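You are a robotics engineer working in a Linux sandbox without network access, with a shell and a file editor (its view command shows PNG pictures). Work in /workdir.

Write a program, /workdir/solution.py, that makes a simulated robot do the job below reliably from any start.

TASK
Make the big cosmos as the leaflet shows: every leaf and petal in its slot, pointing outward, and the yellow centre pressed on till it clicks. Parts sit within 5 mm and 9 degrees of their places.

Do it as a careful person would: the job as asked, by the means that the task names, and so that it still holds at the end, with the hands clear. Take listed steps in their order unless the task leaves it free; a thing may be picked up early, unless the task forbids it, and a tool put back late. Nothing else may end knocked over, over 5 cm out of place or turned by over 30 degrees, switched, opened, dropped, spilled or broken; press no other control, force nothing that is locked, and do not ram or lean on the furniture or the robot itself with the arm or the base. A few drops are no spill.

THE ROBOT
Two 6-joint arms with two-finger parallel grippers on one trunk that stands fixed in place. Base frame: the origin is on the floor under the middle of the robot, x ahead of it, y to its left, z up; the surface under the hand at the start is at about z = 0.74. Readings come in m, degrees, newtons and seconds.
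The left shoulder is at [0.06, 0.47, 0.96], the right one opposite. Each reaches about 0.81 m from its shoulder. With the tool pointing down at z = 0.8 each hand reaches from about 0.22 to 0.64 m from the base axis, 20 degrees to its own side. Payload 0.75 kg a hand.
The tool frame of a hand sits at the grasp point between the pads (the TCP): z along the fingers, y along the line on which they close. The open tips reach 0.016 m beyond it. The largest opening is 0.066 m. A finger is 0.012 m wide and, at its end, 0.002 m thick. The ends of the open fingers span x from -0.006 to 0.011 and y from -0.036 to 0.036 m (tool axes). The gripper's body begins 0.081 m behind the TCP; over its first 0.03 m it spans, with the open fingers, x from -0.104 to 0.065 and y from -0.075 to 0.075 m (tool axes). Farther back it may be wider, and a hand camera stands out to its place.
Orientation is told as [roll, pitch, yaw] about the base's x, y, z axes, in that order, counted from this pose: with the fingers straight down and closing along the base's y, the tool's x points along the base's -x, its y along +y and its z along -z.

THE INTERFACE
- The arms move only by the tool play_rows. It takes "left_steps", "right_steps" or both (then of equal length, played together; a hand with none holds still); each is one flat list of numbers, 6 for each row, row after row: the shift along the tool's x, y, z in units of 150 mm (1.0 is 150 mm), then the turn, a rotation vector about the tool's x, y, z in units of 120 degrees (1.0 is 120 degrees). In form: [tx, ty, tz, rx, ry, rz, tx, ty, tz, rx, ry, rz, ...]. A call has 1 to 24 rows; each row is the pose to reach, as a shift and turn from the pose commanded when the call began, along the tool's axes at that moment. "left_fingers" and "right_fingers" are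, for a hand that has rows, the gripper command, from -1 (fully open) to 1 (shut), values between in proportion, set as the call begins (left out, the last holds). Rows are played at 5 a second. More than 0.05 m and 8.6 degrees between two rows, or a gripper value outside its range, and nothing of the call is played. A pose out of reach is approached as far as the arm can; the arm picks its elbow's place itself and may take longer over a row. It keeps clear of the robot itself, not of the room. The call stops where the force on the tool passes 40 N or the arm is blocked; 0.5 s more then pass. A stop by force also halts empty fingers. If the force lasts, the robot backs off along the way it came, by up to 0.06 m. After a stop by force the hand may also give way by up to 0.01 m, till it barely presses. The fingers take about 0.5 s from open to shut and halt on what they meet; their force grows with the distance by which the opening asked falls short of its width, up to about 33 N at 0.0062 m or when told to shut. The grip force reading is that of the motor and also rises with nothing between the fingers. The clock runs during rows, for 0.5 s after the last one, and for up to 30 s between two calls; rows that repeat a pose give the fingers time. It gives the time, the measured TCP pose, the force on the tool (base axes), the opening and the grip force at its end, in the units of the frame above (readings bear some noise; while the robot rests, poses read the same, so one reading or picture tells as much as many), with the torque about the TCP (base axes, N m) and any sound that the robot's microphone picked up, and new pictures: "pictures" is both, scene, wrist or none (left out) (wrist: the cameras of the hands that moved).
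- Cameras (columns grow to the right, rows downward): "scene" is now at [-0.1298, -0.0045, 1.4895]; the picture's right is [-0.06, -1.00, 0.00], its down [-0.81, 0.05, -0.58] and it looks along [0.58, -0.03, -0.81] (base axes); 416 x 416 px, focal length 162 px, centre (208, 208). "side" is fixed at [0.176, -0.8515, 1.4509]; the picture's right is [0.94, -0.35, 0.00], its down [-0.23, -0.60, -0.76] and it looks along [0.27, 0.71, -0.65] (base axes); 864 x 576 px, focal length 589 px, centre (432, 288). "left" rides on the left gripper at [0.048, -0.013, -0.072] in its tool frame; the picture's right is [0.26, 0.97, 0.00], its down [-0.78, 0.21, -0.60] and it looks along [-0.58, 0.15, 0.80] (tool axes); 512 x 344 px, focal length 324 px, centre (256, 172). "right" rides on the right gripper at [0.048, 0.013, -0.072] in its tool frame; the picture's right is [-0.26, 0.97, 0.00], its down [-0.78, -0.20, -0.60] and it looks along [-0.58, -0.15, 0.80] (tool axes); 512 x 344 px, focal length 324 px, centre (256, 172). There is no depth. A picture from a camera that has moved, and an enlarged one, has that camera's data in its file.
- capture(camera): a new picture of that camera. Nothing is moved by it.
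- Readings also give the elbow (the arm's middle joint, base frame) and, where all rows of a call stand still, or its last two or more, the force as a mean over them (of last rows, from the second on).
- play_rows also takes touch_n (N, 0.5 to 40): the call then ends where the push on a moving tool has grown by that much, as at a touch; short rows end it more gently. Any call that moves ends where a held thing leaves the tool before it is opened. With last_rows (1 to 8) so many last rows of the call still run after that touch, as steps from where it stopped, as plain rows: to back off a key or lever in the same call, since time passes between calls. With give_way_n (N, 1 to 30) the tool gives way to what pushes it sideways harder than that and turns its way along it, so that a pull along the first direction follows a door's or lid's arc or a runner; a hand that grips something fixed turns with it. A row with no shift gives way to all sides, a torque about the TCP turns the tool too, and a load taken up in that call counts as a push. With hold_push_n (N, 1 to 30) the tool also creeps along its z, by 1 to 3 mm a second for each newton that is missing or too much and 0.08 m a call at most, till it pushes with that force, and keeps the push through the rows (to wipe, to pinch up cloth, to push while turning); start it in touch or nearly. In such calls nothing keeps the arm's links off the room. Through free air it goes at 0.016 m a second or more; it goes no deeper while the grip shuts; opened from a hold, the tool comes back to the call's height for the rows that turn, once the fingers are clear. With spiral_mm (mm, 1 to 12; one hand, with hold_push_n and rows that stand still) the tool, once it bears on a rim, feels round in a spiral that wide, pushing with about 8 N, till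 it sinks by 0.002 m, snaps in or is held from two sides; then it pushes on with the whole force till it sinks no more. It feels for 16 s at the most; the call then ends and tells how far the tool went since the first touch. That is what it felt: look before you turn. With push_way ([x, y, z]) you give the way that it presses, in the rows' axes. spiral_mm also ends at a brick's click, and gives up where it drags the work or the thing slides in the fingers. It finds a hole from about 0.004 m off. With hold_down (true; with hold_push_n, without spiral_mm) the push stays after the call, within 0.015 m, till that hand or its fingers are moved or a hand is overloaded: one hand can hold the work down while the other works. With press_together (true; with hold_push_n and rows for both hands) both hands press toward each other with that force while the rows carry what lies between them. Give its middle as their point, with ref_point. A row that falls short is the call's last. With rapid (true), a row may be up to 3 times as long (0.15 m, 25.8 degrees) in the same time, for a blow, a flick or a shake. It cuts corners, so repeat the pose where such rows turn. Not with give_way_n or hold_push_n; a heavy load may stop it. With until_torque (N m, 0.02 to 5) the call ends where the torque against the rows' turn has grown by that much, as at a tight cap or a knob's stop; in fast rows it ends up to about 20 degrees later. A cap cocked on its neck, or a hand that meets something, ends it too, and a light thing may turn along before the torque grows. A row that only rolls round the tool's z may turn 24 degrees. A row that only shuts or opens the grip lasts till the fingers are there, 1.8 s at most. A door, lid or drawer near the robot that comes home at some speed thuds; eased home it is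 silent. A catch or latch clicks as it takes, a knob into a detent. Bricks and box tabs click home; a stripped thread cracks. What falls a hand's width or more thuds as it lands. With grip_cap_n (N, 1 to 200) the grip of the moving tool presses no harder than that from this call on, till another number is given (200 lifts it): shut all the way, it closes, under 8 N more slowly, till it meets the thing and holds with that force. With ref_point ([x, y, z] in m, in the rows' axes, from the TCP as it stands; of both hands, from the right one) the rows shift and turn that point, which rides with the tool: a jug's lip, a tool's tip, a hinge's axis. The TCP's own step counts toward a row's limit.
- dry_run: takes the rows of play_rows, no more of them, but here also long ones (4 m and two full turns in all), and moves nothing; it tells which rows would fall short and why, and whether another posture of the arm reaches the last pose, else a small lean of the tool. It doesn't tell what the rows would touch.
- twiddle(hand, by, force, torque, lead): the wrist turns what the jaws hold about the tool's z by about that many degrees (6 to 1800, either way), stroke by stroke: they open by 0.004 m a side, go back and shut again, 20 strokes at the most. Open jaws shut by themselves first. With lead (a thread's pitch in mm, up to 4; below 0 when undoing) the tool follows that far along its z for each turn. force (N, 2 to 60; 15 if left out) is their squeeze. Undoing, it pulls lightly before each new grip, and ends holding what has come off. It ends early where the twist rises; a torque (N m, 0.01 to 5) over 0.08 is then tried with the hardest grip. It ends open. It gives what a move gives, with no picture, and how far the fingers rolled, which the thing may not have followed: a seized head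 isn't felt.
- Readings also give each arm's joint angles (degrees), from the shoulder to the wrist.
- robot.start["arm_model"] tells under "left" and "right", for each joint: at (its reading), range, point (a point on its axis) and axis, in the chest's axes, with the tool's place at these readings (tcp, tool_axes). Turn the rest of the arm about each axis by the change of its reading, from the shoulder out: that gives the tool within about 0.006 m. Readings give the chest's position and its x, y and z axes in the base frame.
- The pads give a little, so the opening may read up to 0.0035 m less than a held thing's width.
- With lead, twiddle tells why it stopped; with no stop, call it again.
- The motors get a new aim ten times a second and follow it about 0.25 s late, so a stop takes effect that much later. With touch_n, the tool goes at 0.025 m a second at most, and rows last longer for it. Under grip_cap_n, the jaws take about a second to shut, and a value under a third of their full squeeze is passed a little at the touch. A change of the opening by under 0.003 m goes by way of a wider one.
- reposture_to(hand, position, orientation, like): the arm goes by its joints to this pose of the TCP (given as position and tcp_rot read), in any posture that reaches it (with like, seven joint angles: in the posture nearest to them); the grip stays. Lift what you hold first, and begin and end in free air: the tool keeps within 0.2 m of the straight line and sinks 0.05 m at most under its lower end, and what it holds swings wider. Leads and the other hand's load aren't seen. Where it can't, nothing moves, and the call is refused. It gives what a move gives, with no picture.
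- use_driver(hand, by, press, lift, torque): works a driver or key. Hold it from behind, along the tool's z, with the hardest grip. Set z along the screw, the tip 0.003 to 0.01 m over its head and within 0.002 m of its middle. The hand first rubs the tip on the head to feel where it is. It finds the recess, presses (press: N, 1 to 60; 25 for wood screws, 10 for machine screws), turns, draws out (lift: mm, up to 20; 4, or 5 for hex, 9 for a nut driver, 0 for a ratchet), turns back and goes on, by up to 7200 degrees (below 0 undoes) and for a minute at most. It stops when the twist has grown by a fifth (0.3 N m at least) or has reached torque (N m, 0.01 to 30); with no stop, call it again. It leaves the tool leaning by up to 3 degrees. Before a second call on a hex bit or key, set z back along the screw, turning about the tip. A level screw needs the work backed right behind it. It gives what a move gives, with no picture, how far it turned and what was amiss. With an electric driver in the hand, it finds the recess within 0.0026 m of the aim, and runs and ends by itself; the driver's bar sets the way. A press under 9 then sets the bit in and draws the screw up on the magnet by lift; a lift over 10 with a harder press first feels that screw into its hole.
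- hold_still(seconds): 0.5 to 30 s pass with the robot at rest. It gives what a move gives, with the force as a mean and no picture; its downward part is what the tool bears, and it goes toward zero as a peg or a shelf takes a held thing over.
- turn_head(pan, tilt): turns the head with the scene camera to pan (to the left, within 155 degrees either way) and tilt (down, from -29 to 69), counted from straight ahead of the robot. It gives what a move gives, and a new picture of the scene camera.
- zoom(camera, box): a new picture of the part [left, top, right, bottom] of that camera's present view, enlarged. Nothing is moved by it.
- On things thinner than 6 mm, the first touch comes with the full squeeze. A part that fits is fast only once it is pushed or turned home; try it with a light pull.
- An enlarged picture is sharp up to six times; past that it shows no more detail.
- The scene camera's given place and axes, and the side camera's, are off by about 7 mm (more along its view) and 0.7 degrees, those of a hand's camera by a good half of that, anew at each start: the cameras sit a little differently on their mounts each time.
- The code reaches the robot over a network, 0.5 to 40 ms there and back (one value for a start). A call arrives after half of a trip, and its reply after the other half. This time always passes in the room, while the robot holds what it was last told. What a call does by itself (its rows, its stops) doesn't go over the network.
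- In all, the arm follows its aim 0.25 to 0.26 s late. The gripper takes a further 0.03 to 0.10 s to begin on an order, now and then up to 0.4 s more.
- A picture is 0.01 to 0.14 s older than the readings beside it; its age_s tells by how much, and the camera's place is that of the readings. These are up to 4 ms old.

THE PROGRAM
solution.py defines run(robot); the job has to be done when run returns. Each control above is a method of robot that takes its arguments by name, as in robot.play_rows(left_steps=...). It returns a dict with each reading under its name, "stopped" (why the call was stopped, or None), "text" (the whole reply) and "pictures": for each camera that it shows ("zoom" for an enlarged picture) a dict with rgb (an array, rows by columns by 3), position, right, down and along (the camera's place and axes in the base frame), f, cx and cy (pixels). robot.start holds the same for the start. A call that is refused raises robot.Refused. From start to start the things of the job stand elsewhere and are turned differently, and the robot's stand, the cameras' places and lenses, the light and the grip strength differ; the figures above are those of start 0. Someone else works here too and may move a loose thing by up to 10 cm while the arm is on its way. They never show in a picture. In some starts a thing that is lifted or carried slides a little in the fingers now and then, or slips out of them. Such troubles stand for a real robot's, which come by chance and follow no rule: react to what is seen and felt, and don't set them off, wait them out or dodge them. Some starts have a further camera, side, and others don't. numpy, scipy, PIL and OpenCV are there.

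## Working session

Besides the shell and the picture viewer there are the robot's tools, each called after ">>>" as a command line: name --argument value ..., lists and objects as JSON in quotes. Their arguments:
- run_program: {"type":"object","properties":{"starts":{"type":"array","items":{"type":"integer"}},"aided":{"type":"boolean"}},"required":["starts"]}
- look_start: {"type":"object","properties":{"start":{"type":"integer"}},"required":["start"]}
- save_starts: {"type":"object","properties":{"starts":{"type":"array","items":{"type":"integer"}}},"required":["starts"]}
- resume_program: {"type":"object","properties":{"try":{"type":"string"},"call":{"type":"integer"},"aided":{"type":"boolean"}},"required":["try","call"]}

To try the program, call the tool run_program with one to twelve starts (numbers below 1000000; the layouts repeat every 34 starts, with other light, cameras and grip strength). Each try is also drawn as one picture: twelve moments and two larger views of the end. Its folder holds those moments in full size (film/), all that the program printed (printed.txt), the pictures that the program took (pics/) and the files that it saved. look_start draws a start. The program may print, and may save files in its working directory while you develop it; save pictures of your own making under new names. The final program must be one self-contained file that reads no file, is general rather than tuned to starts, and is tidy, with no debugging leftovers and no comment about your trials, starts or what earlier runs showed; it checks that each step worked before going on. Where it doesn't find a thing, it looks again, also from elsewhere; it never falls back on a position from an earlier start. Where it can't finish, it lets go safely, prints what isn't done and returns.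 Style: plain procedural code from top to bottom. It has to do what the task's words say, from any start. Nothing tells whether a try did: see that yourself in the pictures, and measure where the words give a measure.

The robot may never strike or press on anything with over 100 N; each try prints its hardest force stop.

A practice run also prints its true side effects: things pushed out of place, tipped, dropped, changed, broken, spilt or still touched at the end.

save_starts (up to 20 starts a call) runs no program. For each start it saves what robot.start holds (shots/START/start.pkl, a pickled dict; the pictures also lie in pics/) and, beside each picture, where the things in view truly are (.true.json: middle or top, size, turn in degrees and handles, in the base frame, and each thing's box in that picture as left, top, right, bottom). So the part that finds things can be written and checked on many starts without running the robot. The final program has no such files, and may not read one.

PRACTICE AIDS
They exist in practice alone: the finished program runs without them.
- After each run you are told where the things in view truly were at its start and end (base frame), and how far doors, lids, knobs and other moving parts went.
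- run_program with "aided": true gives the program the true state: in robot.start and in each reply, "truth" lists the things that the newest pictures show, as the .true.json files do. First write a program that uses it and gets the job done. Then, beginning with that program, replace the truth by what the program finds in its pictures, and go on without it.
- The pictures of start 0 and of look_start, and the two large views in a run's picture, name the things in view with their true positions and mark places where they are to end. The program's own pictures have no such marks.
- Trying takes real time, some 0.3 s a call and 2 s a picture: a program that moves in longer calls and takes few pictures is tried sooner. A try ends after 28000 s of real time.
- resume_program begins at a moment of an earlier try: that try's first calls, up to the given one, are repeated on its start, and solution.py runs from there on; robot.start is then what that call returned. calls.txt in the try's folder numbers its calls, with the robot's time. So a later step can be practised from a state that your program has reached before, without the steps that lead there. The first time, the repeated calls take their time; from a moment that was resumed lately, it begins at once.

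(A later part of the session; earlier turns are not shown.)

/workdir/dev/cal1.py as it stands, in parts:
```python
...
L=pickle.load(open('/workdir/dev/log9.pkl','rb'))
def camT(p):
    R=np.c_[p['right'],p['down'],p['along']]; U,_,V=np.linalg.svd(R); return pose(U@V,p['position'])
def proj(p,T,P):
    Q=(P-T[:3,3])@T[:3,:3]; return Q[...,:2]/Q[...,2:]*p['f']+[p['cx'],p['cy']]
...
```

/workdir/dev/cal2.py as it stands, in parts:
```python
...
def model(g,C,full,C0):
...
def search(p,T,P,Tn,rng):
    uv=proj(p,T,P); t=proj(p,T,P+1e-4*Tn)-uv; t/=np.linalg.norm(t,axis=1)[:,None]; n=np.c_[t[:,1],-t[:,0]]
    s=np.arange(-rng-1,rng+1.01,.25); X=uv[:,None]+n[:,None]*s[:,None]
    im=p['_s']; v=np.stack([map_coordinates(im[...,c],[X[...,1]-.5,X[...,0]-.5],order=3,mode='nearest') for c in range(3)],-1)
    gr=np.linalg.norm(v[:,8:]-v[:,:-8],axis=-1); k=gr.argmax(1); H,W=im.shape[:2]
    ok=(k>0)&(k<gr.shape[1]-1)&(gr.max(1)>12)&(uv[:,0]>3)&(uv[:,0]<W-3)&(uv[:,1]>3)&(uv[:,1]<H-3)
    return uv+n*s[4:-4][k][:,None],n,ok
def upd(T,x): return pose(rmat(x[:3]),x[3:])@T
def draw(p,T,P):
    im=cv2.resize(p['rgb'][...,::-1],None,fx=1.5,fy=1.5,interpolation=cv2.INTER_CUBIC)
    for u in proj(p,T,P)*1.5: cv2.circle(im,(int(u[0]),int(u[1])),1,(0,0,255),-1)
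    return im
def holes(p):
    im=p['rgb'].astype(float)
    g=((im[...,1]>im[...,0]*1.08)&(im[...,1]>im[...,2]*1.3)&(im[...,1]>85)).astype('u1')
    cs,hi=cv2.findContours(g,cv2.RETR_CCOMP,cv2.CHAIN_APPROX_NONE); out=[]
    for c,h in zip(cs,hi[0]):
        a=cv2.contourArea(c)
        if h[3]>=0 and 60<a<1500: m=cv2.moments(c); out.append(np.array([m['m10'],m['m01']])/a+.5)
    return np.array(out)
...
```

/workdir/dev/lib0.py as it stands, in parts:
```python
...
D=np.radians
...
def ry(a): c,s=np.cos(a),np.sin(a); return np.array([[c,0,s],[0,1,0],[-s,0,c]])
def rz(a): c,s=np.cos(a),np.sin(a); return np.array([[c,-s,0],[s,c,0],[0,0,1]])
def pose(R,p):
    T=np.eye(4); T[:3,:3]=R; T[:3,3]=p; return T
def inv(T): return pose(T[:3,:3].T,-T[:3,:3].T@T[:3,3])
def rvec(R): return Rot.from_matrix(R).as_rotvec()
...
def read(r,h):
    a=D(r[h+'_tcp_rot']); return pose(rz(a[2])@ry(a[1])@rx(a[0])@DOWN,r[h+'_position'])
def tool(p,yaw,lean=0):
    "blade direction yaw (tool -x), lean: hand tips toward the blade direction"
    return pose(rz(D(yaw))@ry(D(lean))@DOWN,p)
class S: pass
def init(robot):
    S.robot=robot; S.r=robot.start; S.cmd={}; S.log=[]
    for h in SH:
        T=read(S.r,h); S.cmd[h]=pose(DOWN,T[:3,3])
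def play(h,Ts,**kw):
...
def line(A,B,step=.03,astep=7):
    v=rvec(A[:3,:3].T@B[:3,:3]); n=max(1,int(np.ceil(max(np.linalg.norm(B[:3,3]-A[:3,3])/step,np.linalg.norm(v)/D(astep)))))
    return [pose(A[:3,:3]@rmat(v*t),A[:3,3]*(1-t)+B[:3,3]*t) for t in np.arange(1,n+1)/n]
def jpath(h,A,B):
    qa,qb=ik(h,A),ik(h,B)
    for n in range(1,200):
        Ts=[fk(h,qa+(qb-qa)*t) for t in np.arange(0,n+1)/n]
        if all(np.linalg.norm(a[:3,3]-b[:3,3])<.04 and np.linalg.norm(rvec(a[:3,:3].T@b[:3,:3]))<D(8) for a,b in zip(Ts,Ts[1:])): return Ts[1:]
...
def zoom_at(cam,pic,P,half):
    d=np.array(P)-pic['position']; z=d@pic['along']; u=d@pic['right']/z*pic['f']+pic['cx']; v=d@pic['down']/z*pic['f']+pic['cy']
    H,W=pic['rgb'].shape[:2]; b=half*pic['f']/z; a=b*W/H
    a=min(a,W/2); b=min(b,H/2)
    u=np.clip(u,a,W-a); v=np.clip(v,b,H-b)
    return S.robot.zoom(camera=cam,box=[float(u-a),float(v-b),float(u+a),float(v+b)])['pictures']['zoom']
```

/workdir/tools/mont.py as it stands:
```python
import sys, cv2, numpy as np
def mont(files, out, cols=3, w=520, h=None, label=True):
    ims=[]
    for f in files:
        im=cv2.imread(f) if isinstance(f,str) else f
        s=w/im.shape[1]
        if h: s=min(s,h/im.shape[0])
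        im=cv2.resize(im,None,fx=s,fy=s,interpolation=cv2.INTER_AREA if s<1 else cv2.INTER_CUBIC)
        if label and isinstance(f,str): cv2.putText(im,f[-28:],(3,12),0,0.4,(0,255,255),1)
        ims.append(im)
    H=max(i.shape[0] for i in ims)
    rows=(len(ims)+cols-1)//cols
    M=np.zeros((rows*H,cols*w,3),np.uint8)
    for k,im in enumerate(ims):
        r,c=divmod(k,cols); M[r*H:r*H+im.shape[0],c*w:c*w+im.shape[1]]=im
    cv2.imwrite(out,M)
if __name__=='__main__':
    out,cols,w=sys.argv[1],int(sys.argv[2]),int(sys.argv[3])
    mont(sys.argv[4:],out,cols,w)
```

View /workdir/tmp/a.png

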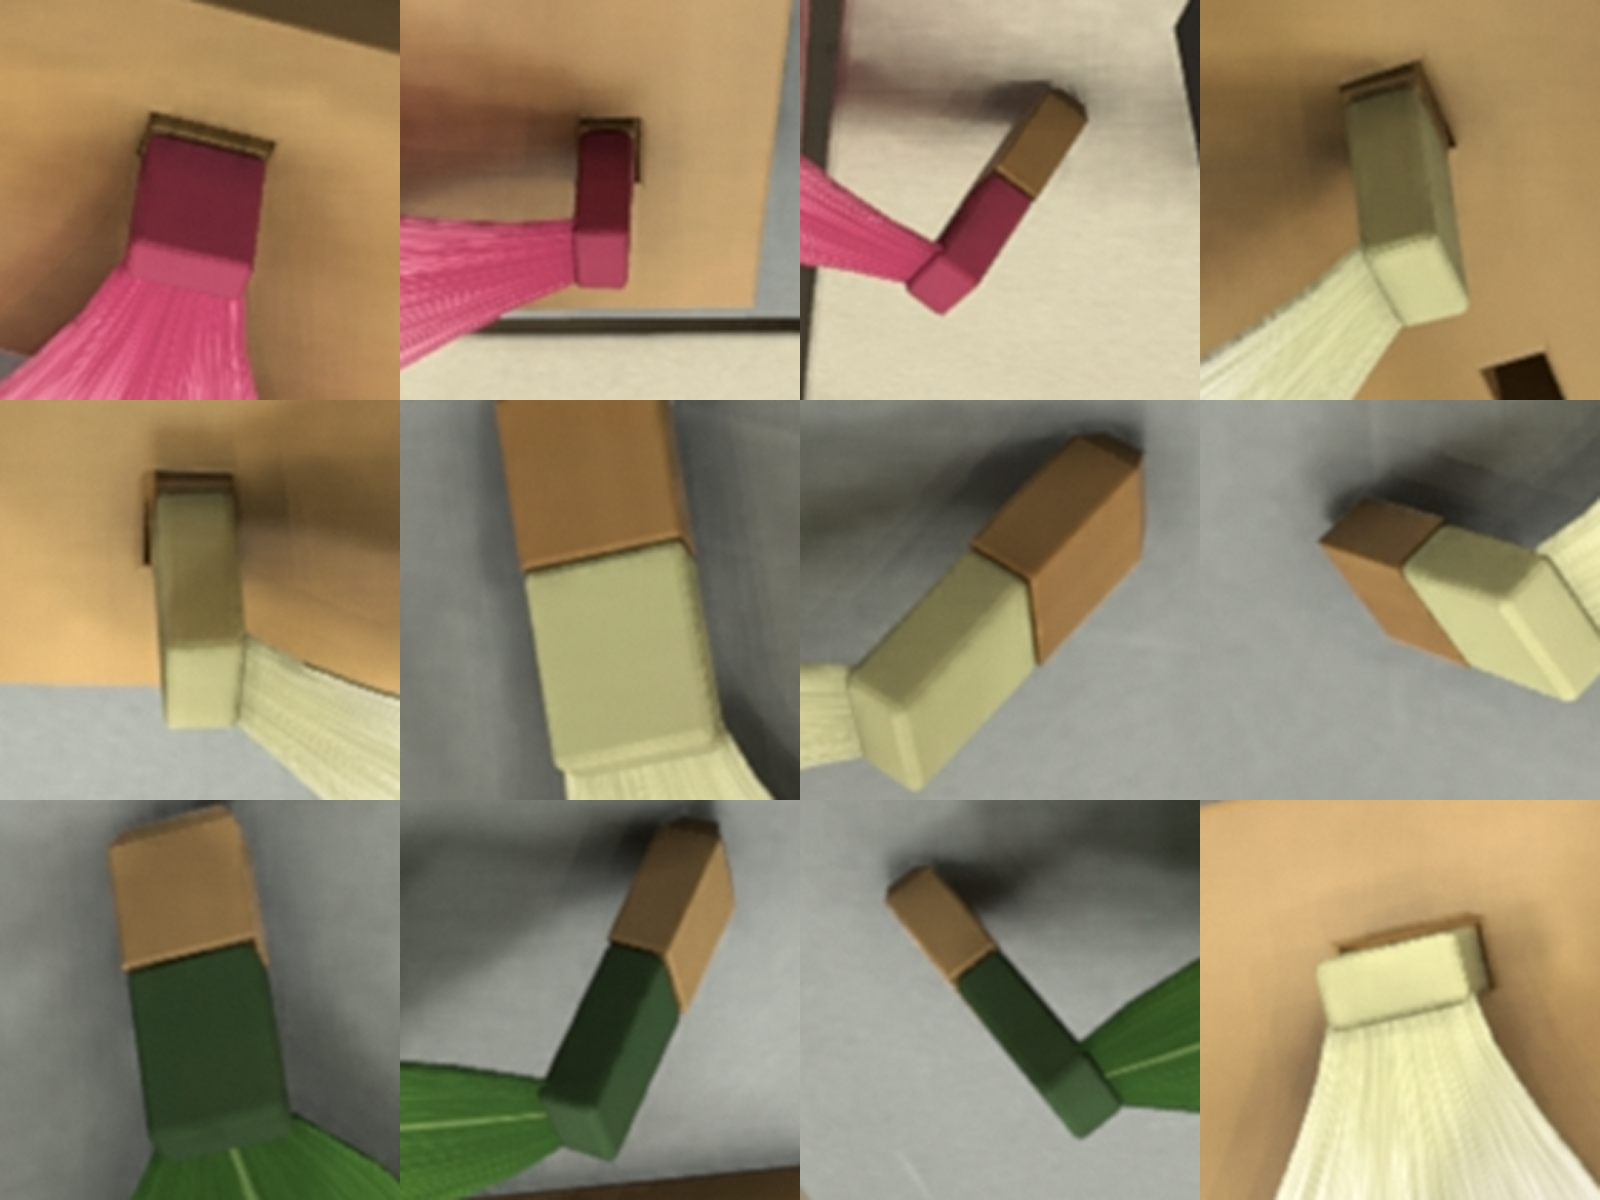

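```bash
cd /workdir; cat > dev/cal4.py <<'E'
exec(open('/workdir/dev/cal2.py').read().split("if __name__=='__main__'")[0])
from scipy.sparse import lil_matrix
kind=sys.argv[1]
KP={'L':{9:(191,39,149,207),10:(166,65,130,166),11:(213,105,35,113),12:(75,66,237,120),13:(197,139,61,54),15:(192,29,155,177),16:(204,126,50,47),17:(168,168,134,11),14:(178,44,140,142)},
'S':{18:(140,52,169,202),19:(135,48,143,202),20:(218,72,81,155),21:(91,92,251,146),22:(198,124,63,107),24:(213,113,58,79),25:(175,138,106,9),26:(110,128,243,35)},
'G':{27:(134,70,175,161),28:(129,50,170,198),29:(225,102,69,95),30:(103,134,265,57),31:(202,146,69,25)}}[kind]
SIZE={'L':(91,64,47),'S':(55,40,56),'G':(80,40,54)}[kind]
TR={'Lup':([.335,.398,.767],1,4),'Llie':([.539,.455,.742],-104,27),'Sup':([.317,-.369,.772],-13,4),'Slie':([.489,-.468,.742],-151,47),'Glie':([.33,-.459,.742],7,34)}
Lx,Wy,Hz=SIZE
s=np.linspace(0,1,11)
if kind=='G':
    w=np.interp(s,[0,.15,.3,.5,.7,.85,1],[5,12,16,17,14,8,0]); x=2.7+s*(Lx-6); 
    O=np.c_[x,w,27+(Hz-28)*(x-2.7)/(Lx-6)]
else:
    w=np.interp(s,[0,.2,.4,.6,.75,.9,1],[5/Wy*2,.4,.65,.88,.93,.8,.6])*Wy/2*.9; x=2.7+s*(Lx-6)*.9
    O=np.c_[x,w,0*x]; X=Lx-3.3
    O=np.vstack([O,[[X*.98,Wy*.2,0],[X*.96,Wy*.1,0],[X,0,0]]]); O[:,2]=27+(Hz-28)*(O[:,0]-2.7)/(Lx-6)
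B=np.array([2.7,5.7,13,28.,1.2])
def boxedges(B,C):
    a,b,ht,hc,ch=B; E=[]
    cs=[(a,b),(-a,b),(-a,-b),(a,-b)]; ns=[(0,1),(-1,0),(0,-1),(1,0)]
    vis=[n[0]*(C[0]-c[0])+n[1]*(C[1]-c[1])>0 for n,c in zip(ns,cs)]
    for i in range(4):
        c,d=cs[i],cs[(i+1)%4]
        if vis[i]!=vis[i-1]: E+=[((*c,ch+1),(*c,ht-.5),4),((*c,ht+1),(*c,hc-1),5)]
        if vis[i]: E.append(((*c,ht),(*d,ht),4))
        if vis[i] and C[3]: E.append(((*c,ch),(*d,ch),4))
        if not vis[i] and i!=3: E.append(((*c,hc),(*d,hc),4))
    return E
def pmodel(O,B,C):
    E=boxedges(B,C)
    if not C[3]: E=[e for e in E if max(e[0][2],e[1][2])>B[2]-.1]
    for sg in (1,-1):
        Q=O*[1,sg,1]; E+=[(a,b,3) for a,b in zip(Q,Q[1:])]
    P=[];Tn=[]
    for a,b,n in E:
        a,b=np.array(a),np.array(b); t=((np.arange(n)+.5)/n*.9+.05)[:,None]; P.append(a+(b-a)*t); Tn.append(np.tile((b-a)/np.linalg.norm(b-a),(n,1)))
    return np.vstack(P)/1000,np.vstack(Tn)
ps=[];Ts=[];T0=[];up=[]
for i,k in KP.items():
    p=L[i]['zoom']; im=p['rgb'].astype(float); lg=np.log(im+8); ch=(lg-lg.mean(2,keepdims=True))*250+lg.mean(2,keepdims=True)*(110 if kind=='S' else 40)
    p['_s']=gaussian_filter(ch,(.8,.8,0))
    c,yaw,tilt=TR[L[i]['tag']]; R=rz(D(yaw))@ry(D(tilt)); Wp=pose(R,np.array(c)-R@np.array([Lx/2-2.7,0,Hz/2])/1000)
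    T=inv(Wp)@camT(p); T0.append(T); K=np.array([[0,0,B[3]],O[-1]])/1000; uv=np.array(k).reshape(2,2)*1.6
    T=upd(T,least_squares(lambda x:np.r_[(proj(p,upd(T,x),K)-uv).ravel()/3,x[:3]/.04,x[3:]/.005],np.zeros(6)).x)
    ps.append(p);Ts.append(T);up.append(L[i]['tag'].endswith('lie'))
O0=O.copy();B0=B.copy()
for rng in (14,14,10,8,6,4,3,3,2,2):
    Cs=[np.r_[T[:3,3]*1000,u] for T,u in zip(Ts,up)]
    M=[search(p,T,*pmodel(O,B,C),rng) for p,T,C in zip(ps,Ts,Cs)]
    no=O.size
    def res(x):
        O1=O+x[:no].reshape(-1,3)*1000; B1=B+x[no:no+5]*1000; o=[]; pr=[]
        for j,(p,T,C,(e,n,ok)) in enumerate(zip(ps,Ts,Cs,M)):
            U=upd(T,x[no+5+6*j:][:6]); r=(((proj(p,U,pmodel(O1,B1,C)[0])-e)*n).sum(1))[ok]/(rng/5); o.append(np.sign(r)*np.sqrt(np.log1p(r*r)))
            X=U@inv(T0[j]); pr+=[rvec(X[:3,:3])/.04,X[:3,3]/.004]
        d=np.diff(O1[:11]-O0[:11],2,axis=0)
        cup=O1[:,2]-O0[:,2]
        return np.concatenate(o+pr+[d.ravel()/.7,(O1-O0).ravel()/6,(O1[1:10,0]-O0[1:10,0])/.5,[O1[-1,1]*20,(O1[0,0]-B1[0])*5],(B1-B0)/[.5,.5,2,2,.01]])
    sol=least_squares(res,np.zeros(no+5+6*len(ps)),x_scale=.001,max_nfev=4,diff_step=None)
    O=O+sol.x[:no].reshape(-1,3)*1000;B=B+sol.x[no:no+5]*1000
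    Ts=[upd(T,sol.x[no+5+6*j:][:6]) for j,T in enumerate(Ts)]
print(B.round(2));print(O.round(1).tolist()); print('bbox',O[:,0].max()+B[0],2*O[:,1].max(),O[:,2].max())
pickle.dump((O,B,Ts,list(KP)),open(f'/workdir/dev/part_{kind}.pkl','wb'))
mont([draw(p,T,pmodel(O,B,np.r_[T[:3,3]*1000,u])[0]) for p,T,u in zip(ps,Ts,up)],f'/workdir/tmp/{kind}.png',3,520)
E
time (python3 dev/cal4.py L & python3 dev/cal4.py S; wait; python3 dev/cal4.py G)
```

```text
[ 3.05  5.75 13.21 29.54  1.2 ]
[[3.1, 6.8, 29.9], [7.3, 8.3, 34.3], [11.2, 10.2, 38.4], [15.6, 12.7, 40.5], [20.2, 15.0, 42.1], [24.7, 17.3, 44.4], [29.4, 19.3, 47.2], [33.9, 20.3, 50.4], [38.0, 19.5, 53.0], [42.2, 16.9, 54.0], [47.0, 13.1, 54.2], [52.0, 6.3, 55.8], [50.3, 2.9, 55.4], [53.0, 0.0, 53.9]]
bbox 56.02791598402893 40.61833483984352 55.76923622657356
[ 2.76  5.73 14.55 28.25  1.2 ]
[[2.7, 6.3, 26.9], [10.2, 9.4, 30.2], [17.9, 13.8, 32.8], [25.6, 18.6, 35.2], [33.3, 23.7, 37.8], [40.9, 28.3, 40.4], [48.8, 31.9, 42.9], [56.5, 32.8, 44.9], [63.6, 30.5, 46.1], [70.9, 25.0, 46.0], [80.0, 18.6, 46.5], [82.9, 16.7, 46.4], [82.7, 8.5, 43.4], [87.7, -0.0, 44.7]]
bbox 90.41557132098376 65.63076861859517 46.517972480009746
[ 2.76  5.81 15.17 31.22  1.2 ]
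[[2.8, 7.2, 30.5], [9.6, 13.2, 34.6], [17.3, 17.2, 38.7], [24.9, 20.0, 42.4], [32.3, 20.9, 45.5], [39.6, 20.5, 48.2], [47.0, 18.8, 50.4], [54.2, 16.0, 52.0], [62.0, 11.7, 53.3], [69.6, 6.5, 53.6], [77.1, 0.0, 54.0]]
bbox 79.87212833049473 41.71160112460207 53.97140334542327
real	2m3.029s
user	3m28.716s
sys	0m1.217s
```

View /workdir/tmp/L.png

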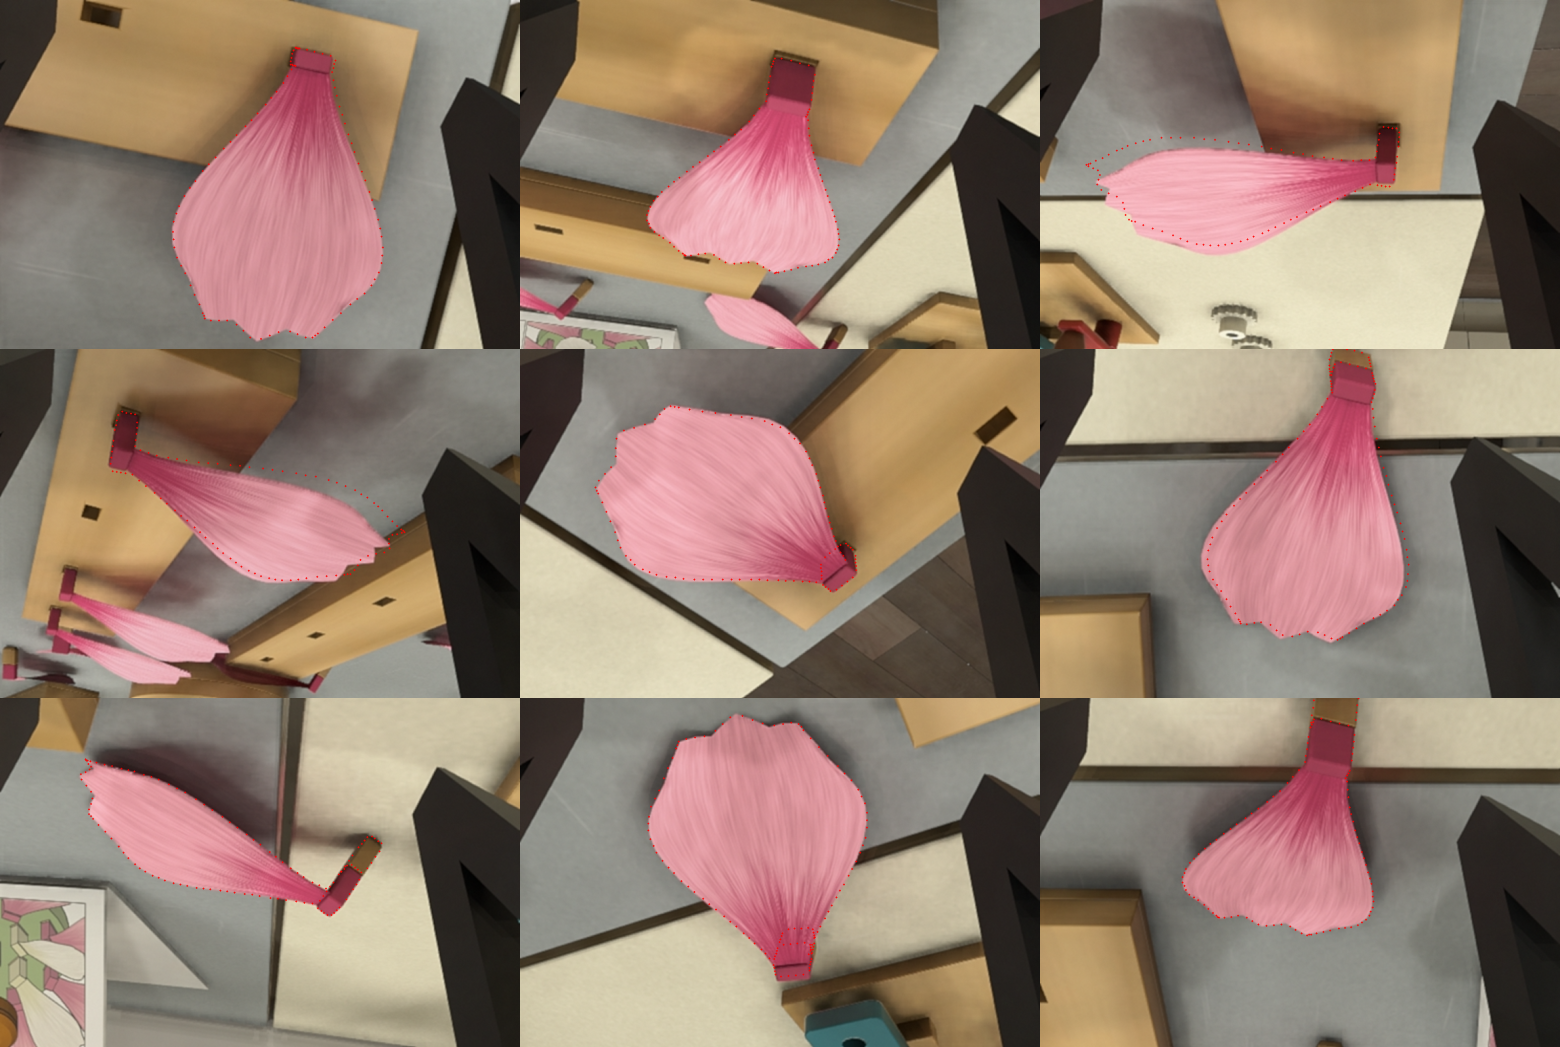

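```bash
cd /workdir; cat > dev/e3.py <<'E'
CAM={'left':(np.array([.048,-.013,-.072]),np.array([-.58,.15,.80])),'right':(np.array([.048,.013,-.072]),np.array([-.58,-.15,.80]))}
LOG=[]
def log(tag,h,r,**k): LOG.append(dict(tag=tag,h=h,r={a:v for a,v in r.items() if a!='pictures'},pic=r['pictures'].get(h),cmd=S.cmd[h],**k))
def go(h,T,**k): return play(h,jpath(h,S.cmd[h],T)+[T],**k)
def run(robot):
    init(robot)
    go('right',tool([.45,-.42,.98],0))
    for h in ('left','right'):
        for f in (-1,-.3,.3,.65,1):
            r=play(h,[S.cmd[h]]*3,pictures='wrist',**{h+'_fingers':f}); log('fing',h,r); print(f,r[h+'_opening'])
    G=np.array([.36,-.16,1.0])
    go('left',tool([.33,.25,1.05],-80,-20),left_fingers=-1)
    T=tool([0,0,0],-99,-54); c,a=CAM['left']; T[:3,3]=G+[0,0,.06]-T[:3,:3]@(c+a*.33)
    go('left',T)
    for yaw,f in [(0,.65),(90,.65),(-90,.65),(0,-1)]:
        r=go('right',tool(G,yaw),right_fingers=f)
        p=robot.capture(camera='left')['pictures']['left']
        log('sil','right',r,zoom=zoom_at('left',p,G+[0,0,.06],.09))
    go('right',tool([.3,-.35,1.0],0))
    go('left',tool([.4,.1,1.0],-60,0))
    h='left'; T=tool([.463-.03,.04,.92],-40,-12)
    r=go(h,T,pictures='wrist',left_fingers=-1); log('step',h,r)
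    for ax in (0,1,2):
        for d in (1,1,1,1,-1,-1,-1,-1):
            T=T.copy(); T[ax,3]+=d*.001
            r=play(h,[T,T],pictures='wrist'); log('step',h,r)
    pickle.dump(LOG,open('log.pkl','wb'))
E
cat dev/lib0.py dev/e3.py > solution.py
```

```text
(no output)
```

>>> run_program --starts '[9]' --aided true

```text
start 9: the program ran to its end; ended at 62 s after 52 calls; force stops 0; side effects: none; picture: runs/006_start9/film.png
truly, at the start (base frame, m): flower stand middle [0.463, 0.0, 0.816], turned -90.0 degrees; large petal middle [0.335, 0.398, 0.767], turned 1.0 degrees; large petal middle [0.321, 0.073, 0.742], turned -73.0 degrees; large petal middle [0.338, 0.258, 0.767], turned 1.0 degrees; large petal middle [0.339, 0.188, 0.767], turned 1.0 degrees; large petal middle [0.539, 0.455, 0.742], turned -104.0 degrees; large petal middle [0.548, 0.285, 0.742], turned -101.0 degrees; large petal middle [0.456, 0.145, 0.745], turned -171.0 degrees; large petal middle [0.303, -0.057, 0.742], turned -57.0 degrees; small petal middle [0.627, -0.072, 0.742], turned 89.0 degrees; small petal middle [0.489, -0.468, 0.742], turned -151.0 degrees; small petal middle [0.339, -0.272, 0.772], turned -13.0 degrees; small petal middle [0.357, -0.178, 0.752], turned 162.0 degrees; small petal middle [0.317, -0.369, 0.772], turned -13.0 degrees; crepe leaf middle [0.565, -0.237, 0.742], turned -120.0 degrees; crepe leaf middle [0.33, -0.459, 0.742], turned 7.0 degrees
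truly, at the end (base frame, m): flower stand middle [0.463, 0.0, 0.816], turned -90.0 degrees; large petal middle [0.335, 0.398, 0.767], turned 1.0 degrees; large petal middle [0.321, 0.073, 0.742], turned -73.0 degrees; large petal middle [0.338, 0.258, 0.767], turned 1.0 degrees; large petal middle [0.339, 0.188, 0.767], turned 1.0 degrees; large petal middle [0.539, 0.455, 0.742], turned -104.0 degrees; large petal middle [0.548, 0.285, 0.742], turned -101.0 degrees; large petal middle [0.456, 0.145, 0.745], turned -171.0 degrees; large petal middle [0.303, -0.057, 0.742], turned -57.0 degrees; small petal middle [0.627, -0.072, 0.742], turned 89.0 degrees; small petal middle [0.489, -0.468, 0.742], turned -151.0 degrees; small petal middle [0.339, -0.272, 0.772], turned -13.0 degrees; small petal middle [0.357, -0.178, 0.752], turned 162.0 degrees; small petal middle [0.317, -0.369, 0.772], turned -13.0 degrees; crepe leaf middle [0.565, -0.237, 0.742], turned -120.0 degrees; crepe leaf middle [0.33, -0.459, 0.742], turned 7.0 degrees
-1 0.0659
-0.3 0.043
0.3 0.0228
0.65 0.0119
1 0.0
-1 0.0657
-0.3 0.0429
0.3 0.023
0.65 0.012
1 0.0
```

```bash
cd /workdir; cp runs/006_start9/log.pkl dev/log9b.pkl; cat > dev/cal5.py <<'E'
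exec(open('/workdir/dev/cal2.py').read().split("if __name__=='__main__'")[0])
L=pickle.load(open('/workdir/dev/log9b.pkl','rb'))
ims=[]
for e in L:
    if e['tag']=='sil':
        p=e['zoom']; T=camT(p); X=read(e['r'],'right')
        ax=0 if abs(X[:3,0]@T[:3,2])<.5 else 1
        U,V=np.meshgrid(np.linspace(-.13,.13,781),np.linspace(-.16,.03,571))
        P=X[:3,3]+U[...,None]*X[:3,ax]+V[...,None]*X[:3,2]
        uv=proj(p,T,P).astype('f4'); im=cv2.remap((255*(p['rgb'][...,::-1]/255)**.55).astype('u1'),uv[...,0],uv[...,1],cv2.INTER_CUBIC)
        for k in range(-12,13,2): cv2.line(im,(390+30*k,0),(390+30*k,570),(0,255,255) if k else (0,0,255),1); cv2.putText(im,str(k*10),(392+30*k,12),0,.4,(0,0,255))
        for k in range(-16,4,2): cv2.line(im,(0,480+30*k),(780,480+30*k),(0,255,255) if k else (0,0,255),1); cv2.putText(im,str(k*10),(2,478+30*k),0,.4,(0,0,255))
        ims.append(im)
mont(ims,'/workdir/tmp/a.png',2,781)
mont([(255*(e['pic']['rgb'][...,::-1]/255)**.6).astype('u1') for i,e in enumerate(L) if i in (0,2,3,5,7,8)],'/workdir/tmp/b.png',3,512)
G.update(r1=.045,r2=.025,w=.0124,t=.0064,rd=.054)
SC=np.array([[r*np.cos(a),r*np.sin(a),0] for r,a in [(.045,D(45*k)) for k in range(8)]+[(.025,D(18+72*k)) for k in range(5)]])
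W=pose(rz(D(-90)),[.463,0,.863]); first=None;E=np.eye(4)
for e in L:
    if e['tag']!='step': continue
    p=e['pic']; p['_s']=gaussian_filter(p['rgb'].astype(float),(.6,.6,0)); T=inv(W)@E@camT(p); h=holes(p)
    for it in range(4 if first is None else 0):
        u=proj(p,T,SC); k=np.linalg.norm(h[:,None]-u,axis=2).argmin(1)
        T=upd(T,least_squares(lambda x:(proj(p,upd(T,x),SC[k])-h).ravel(),np.zeros(6),loss='cauchy',f_scale=3).x)
    for rng in (6,3,2):
        P,Tn=model(G,T[:3,3],False,T[:3,3]); q,n,ok=search(p,T,P,Tn,rng)
        s=least_squares(lambda x:((proj(p,upd(T,x),P)-q)*n).sum(1)[ok],np.zeros(6),loss='cauchy',f_scale=rng/6,x_scale=.001);T=upd(T,s.x)
    E=W@T@inv(camT(p)); X=read(e['r'],'left')
    if first is None: CT=inv(camT(p))@X
    Xt=W@T@CT; Xc=camT(p)@CT
    v=np.r_[e['cmd'][:3,3],X[:3,3],Xc[:3,3],Xt[:3,3]]*1000
    if first is None: first=np.tile(v[:3],4)
    print((v-first).round(1),np.degrees(rvec(Xt[:3,:3]@e['cmd'][:3,:3].T)).round(1),round(np.median(abs(s.fun)),2),e['r']['left_force'])
E
python3 dev/cal5.py
```

```text
[ 0.   0.   0.  -0.1  0.9  5.4 -0.1  0.9  5.4 -0.5  3.1  8.6] [-1.5  2.1 -1.8] 0.23 [1.7, -0.4, 1.6]
[ 1.   0.   0.  -0.3  1.1  3.8 -0.2  0.9  3.9  0.2  2.9  7. ] [-1.5  2.  -1.8] 0.24 [-0.5, 0.9, 1.7]
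[ 2.   0.   0.  -0.2  1.1  2.5 -0.3  1.   2.6  0.2  2.9  5.8] [-1.4  2.1 -1.8] 0.24 [-2.9, 3.4, -0.2]
[ 3.   0.   0.  -0.2  0.9  1.1 -0.3  0.9  1.   0.2  2.9  4.3] [-1.3  2.1 -1.8] 0.23 [-4.0, 4.8, -0.6]
[4.  0.  0.  0.7 0.5 0.5 0.8 0.4 0.3 1.1 2.4 3.6] [-1.3  2.2 -1.8] 0.23 [-4.9, 5.9, -1.0]
[3.  0.  0.  0.8 0.5 0.5 0.9 0.4 0.3 1.2 2.4 3.6] [-1.3  2.2 -1.8] 0.23 [-4.0, 4.4, -0.4]
[2.  0.  0.  0.8 0.5 0.4 0.9 0.4 0.3 1.2 2.3 3.6] [-1.2  2.2 -1.8] 0.24 [-1.7, 1.9, 0.2]
[1.  0.  0.  0.8 0.5 0.3 0.9 0.4 0.1 1.2 2.4 3.4] [-1.3  2.2 -1.8] 0.24 [1.8, -1.5, 0.8]
[ 0.   0.   0.   0.4  0.5  0.2  0.7  0.6 -0.2  1.   2.5  3. ] [-1.2  2.2 -1.7] 0.24 [2.7, -2.9, 1.5]
[ 0.   1.   0.  -0.4  1.8 -3.1 -0.5  1.6 -3.1  0.1  3.6  0.2] [-1.   2.5 -1.8] 0.23 [3.2, -3.6, 1.2]
[ 0.   2.   0.  -0.5  1.8 -3.2 -0.5  1.6 -3.2  0.   3.7 -0.1] [-1.   2.4 -1.7] 0.23 [2.9, -4.0, 0.7]
[ 0.   3.   0.  -1.3  2.7 -5.2 -1.   2.4 -5.2 -0.7  4.4 -1.9] [-0.8  2.6 -1.7] 0.24 [3.4, -4.3, 1.6]
[ 0.   4.   0.  -1.2  2.7 -5.9 -1.2  2.6 -6.  -0.8  4.7 -2.7] [-0.8  2.6 -1.7] 0.24 [4.2, -4.9, 0.5]
[ 0.   3.   0.  -1.2  2.8 -5.9 -1.2  2.7 -6.  -0.8  4.7 -2.7] [-0.8  2.6 -1.7] 0.24 [1.9, -1.6, -0.7]
[ 0.   2.   0.  -1.2  2.8 -5.9 -1.2  2.7 -5.9 -0.8  4.7 -2.7] [-0.8  2.6 -1.7] 0.24 [1.6, -0.8, -1.1]
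[ 0.   1.   0.  -1.2  2.7 -5.7 -1.2  2.6 -5.8 -0.8  4.6 -2.6] [-0.8  2.6 -1.7] 0.24 [-0.9, 2.3, -1.5]
[ 0.   0.   0.  -0.8  2.2 -4.7 -0.7  2.1 -4.9 -0.3  4.1 -1.4] [-0.9  2.5 -1.7] 0.23 [-3.6, 4.2, -1.0]
[ 0.   0.   1.  -1.   2.3 -4.6 -1.   2.1 -4.7 -0.5  4.1 -1.2] [-0.9  2.5 -1.7] 0.23 [-1.6, 2.4, -0.9]
[ 0.   0.   2.  -1.1  2.4 -3.4 -1.1  2.2 -3.4 -0.6  4.1 -0.2] [-0.8  2.6 -1.7] 0.23 [-3.5, 3.8, -2.0]
[ 0.   0.   3.  -0.6  1.8 -1.1 -0.4  1.8 -1.1 -0.2  3.6  2.2] [-0.9  2.5 -1.7] 0.23 [-1.9, 2.8, -1.0]
[ 0.   0.   4.  -0.6  1.7 -1.  -0.4  1.7 -1.  -0.2  3.5  2.2] [-1.   2.5 -1.7] 0.23 [-1.3, 1.4, -0.8]
[ 0.   0.   3.  -0.6  1.7 -0.9 -0.5  1.7 -0.9 -0.2  3.4  2.3] [-0.9  2.5 -1.7] 0.24 [-1.3, 1.4, -0.5]
[ 0.   0.   2.  -0.7  1.6 -0.9 -0.5  1.6 -0.9 -0.2  3.3  2.4] [-1.   2.5 -1.7] 0.24 [-0.5, 0.9, 0.2]
[ 0.   0.   1.  -0.6  1.3 -0.9 -0.5  1.4 -0.8 -0.1  3.1  2.5] [-1.   2.4 -1.7] 0.24 [0.9, -0.9, 0.9]
[ 0.   0.   0.  -0.1  0.5 -0.8 -0.   0.4 -0.9  0.4  2.4  2.5] [-1.2  2.2 -1.7] 0.23 [2.8, -2.8, 0.7]
```

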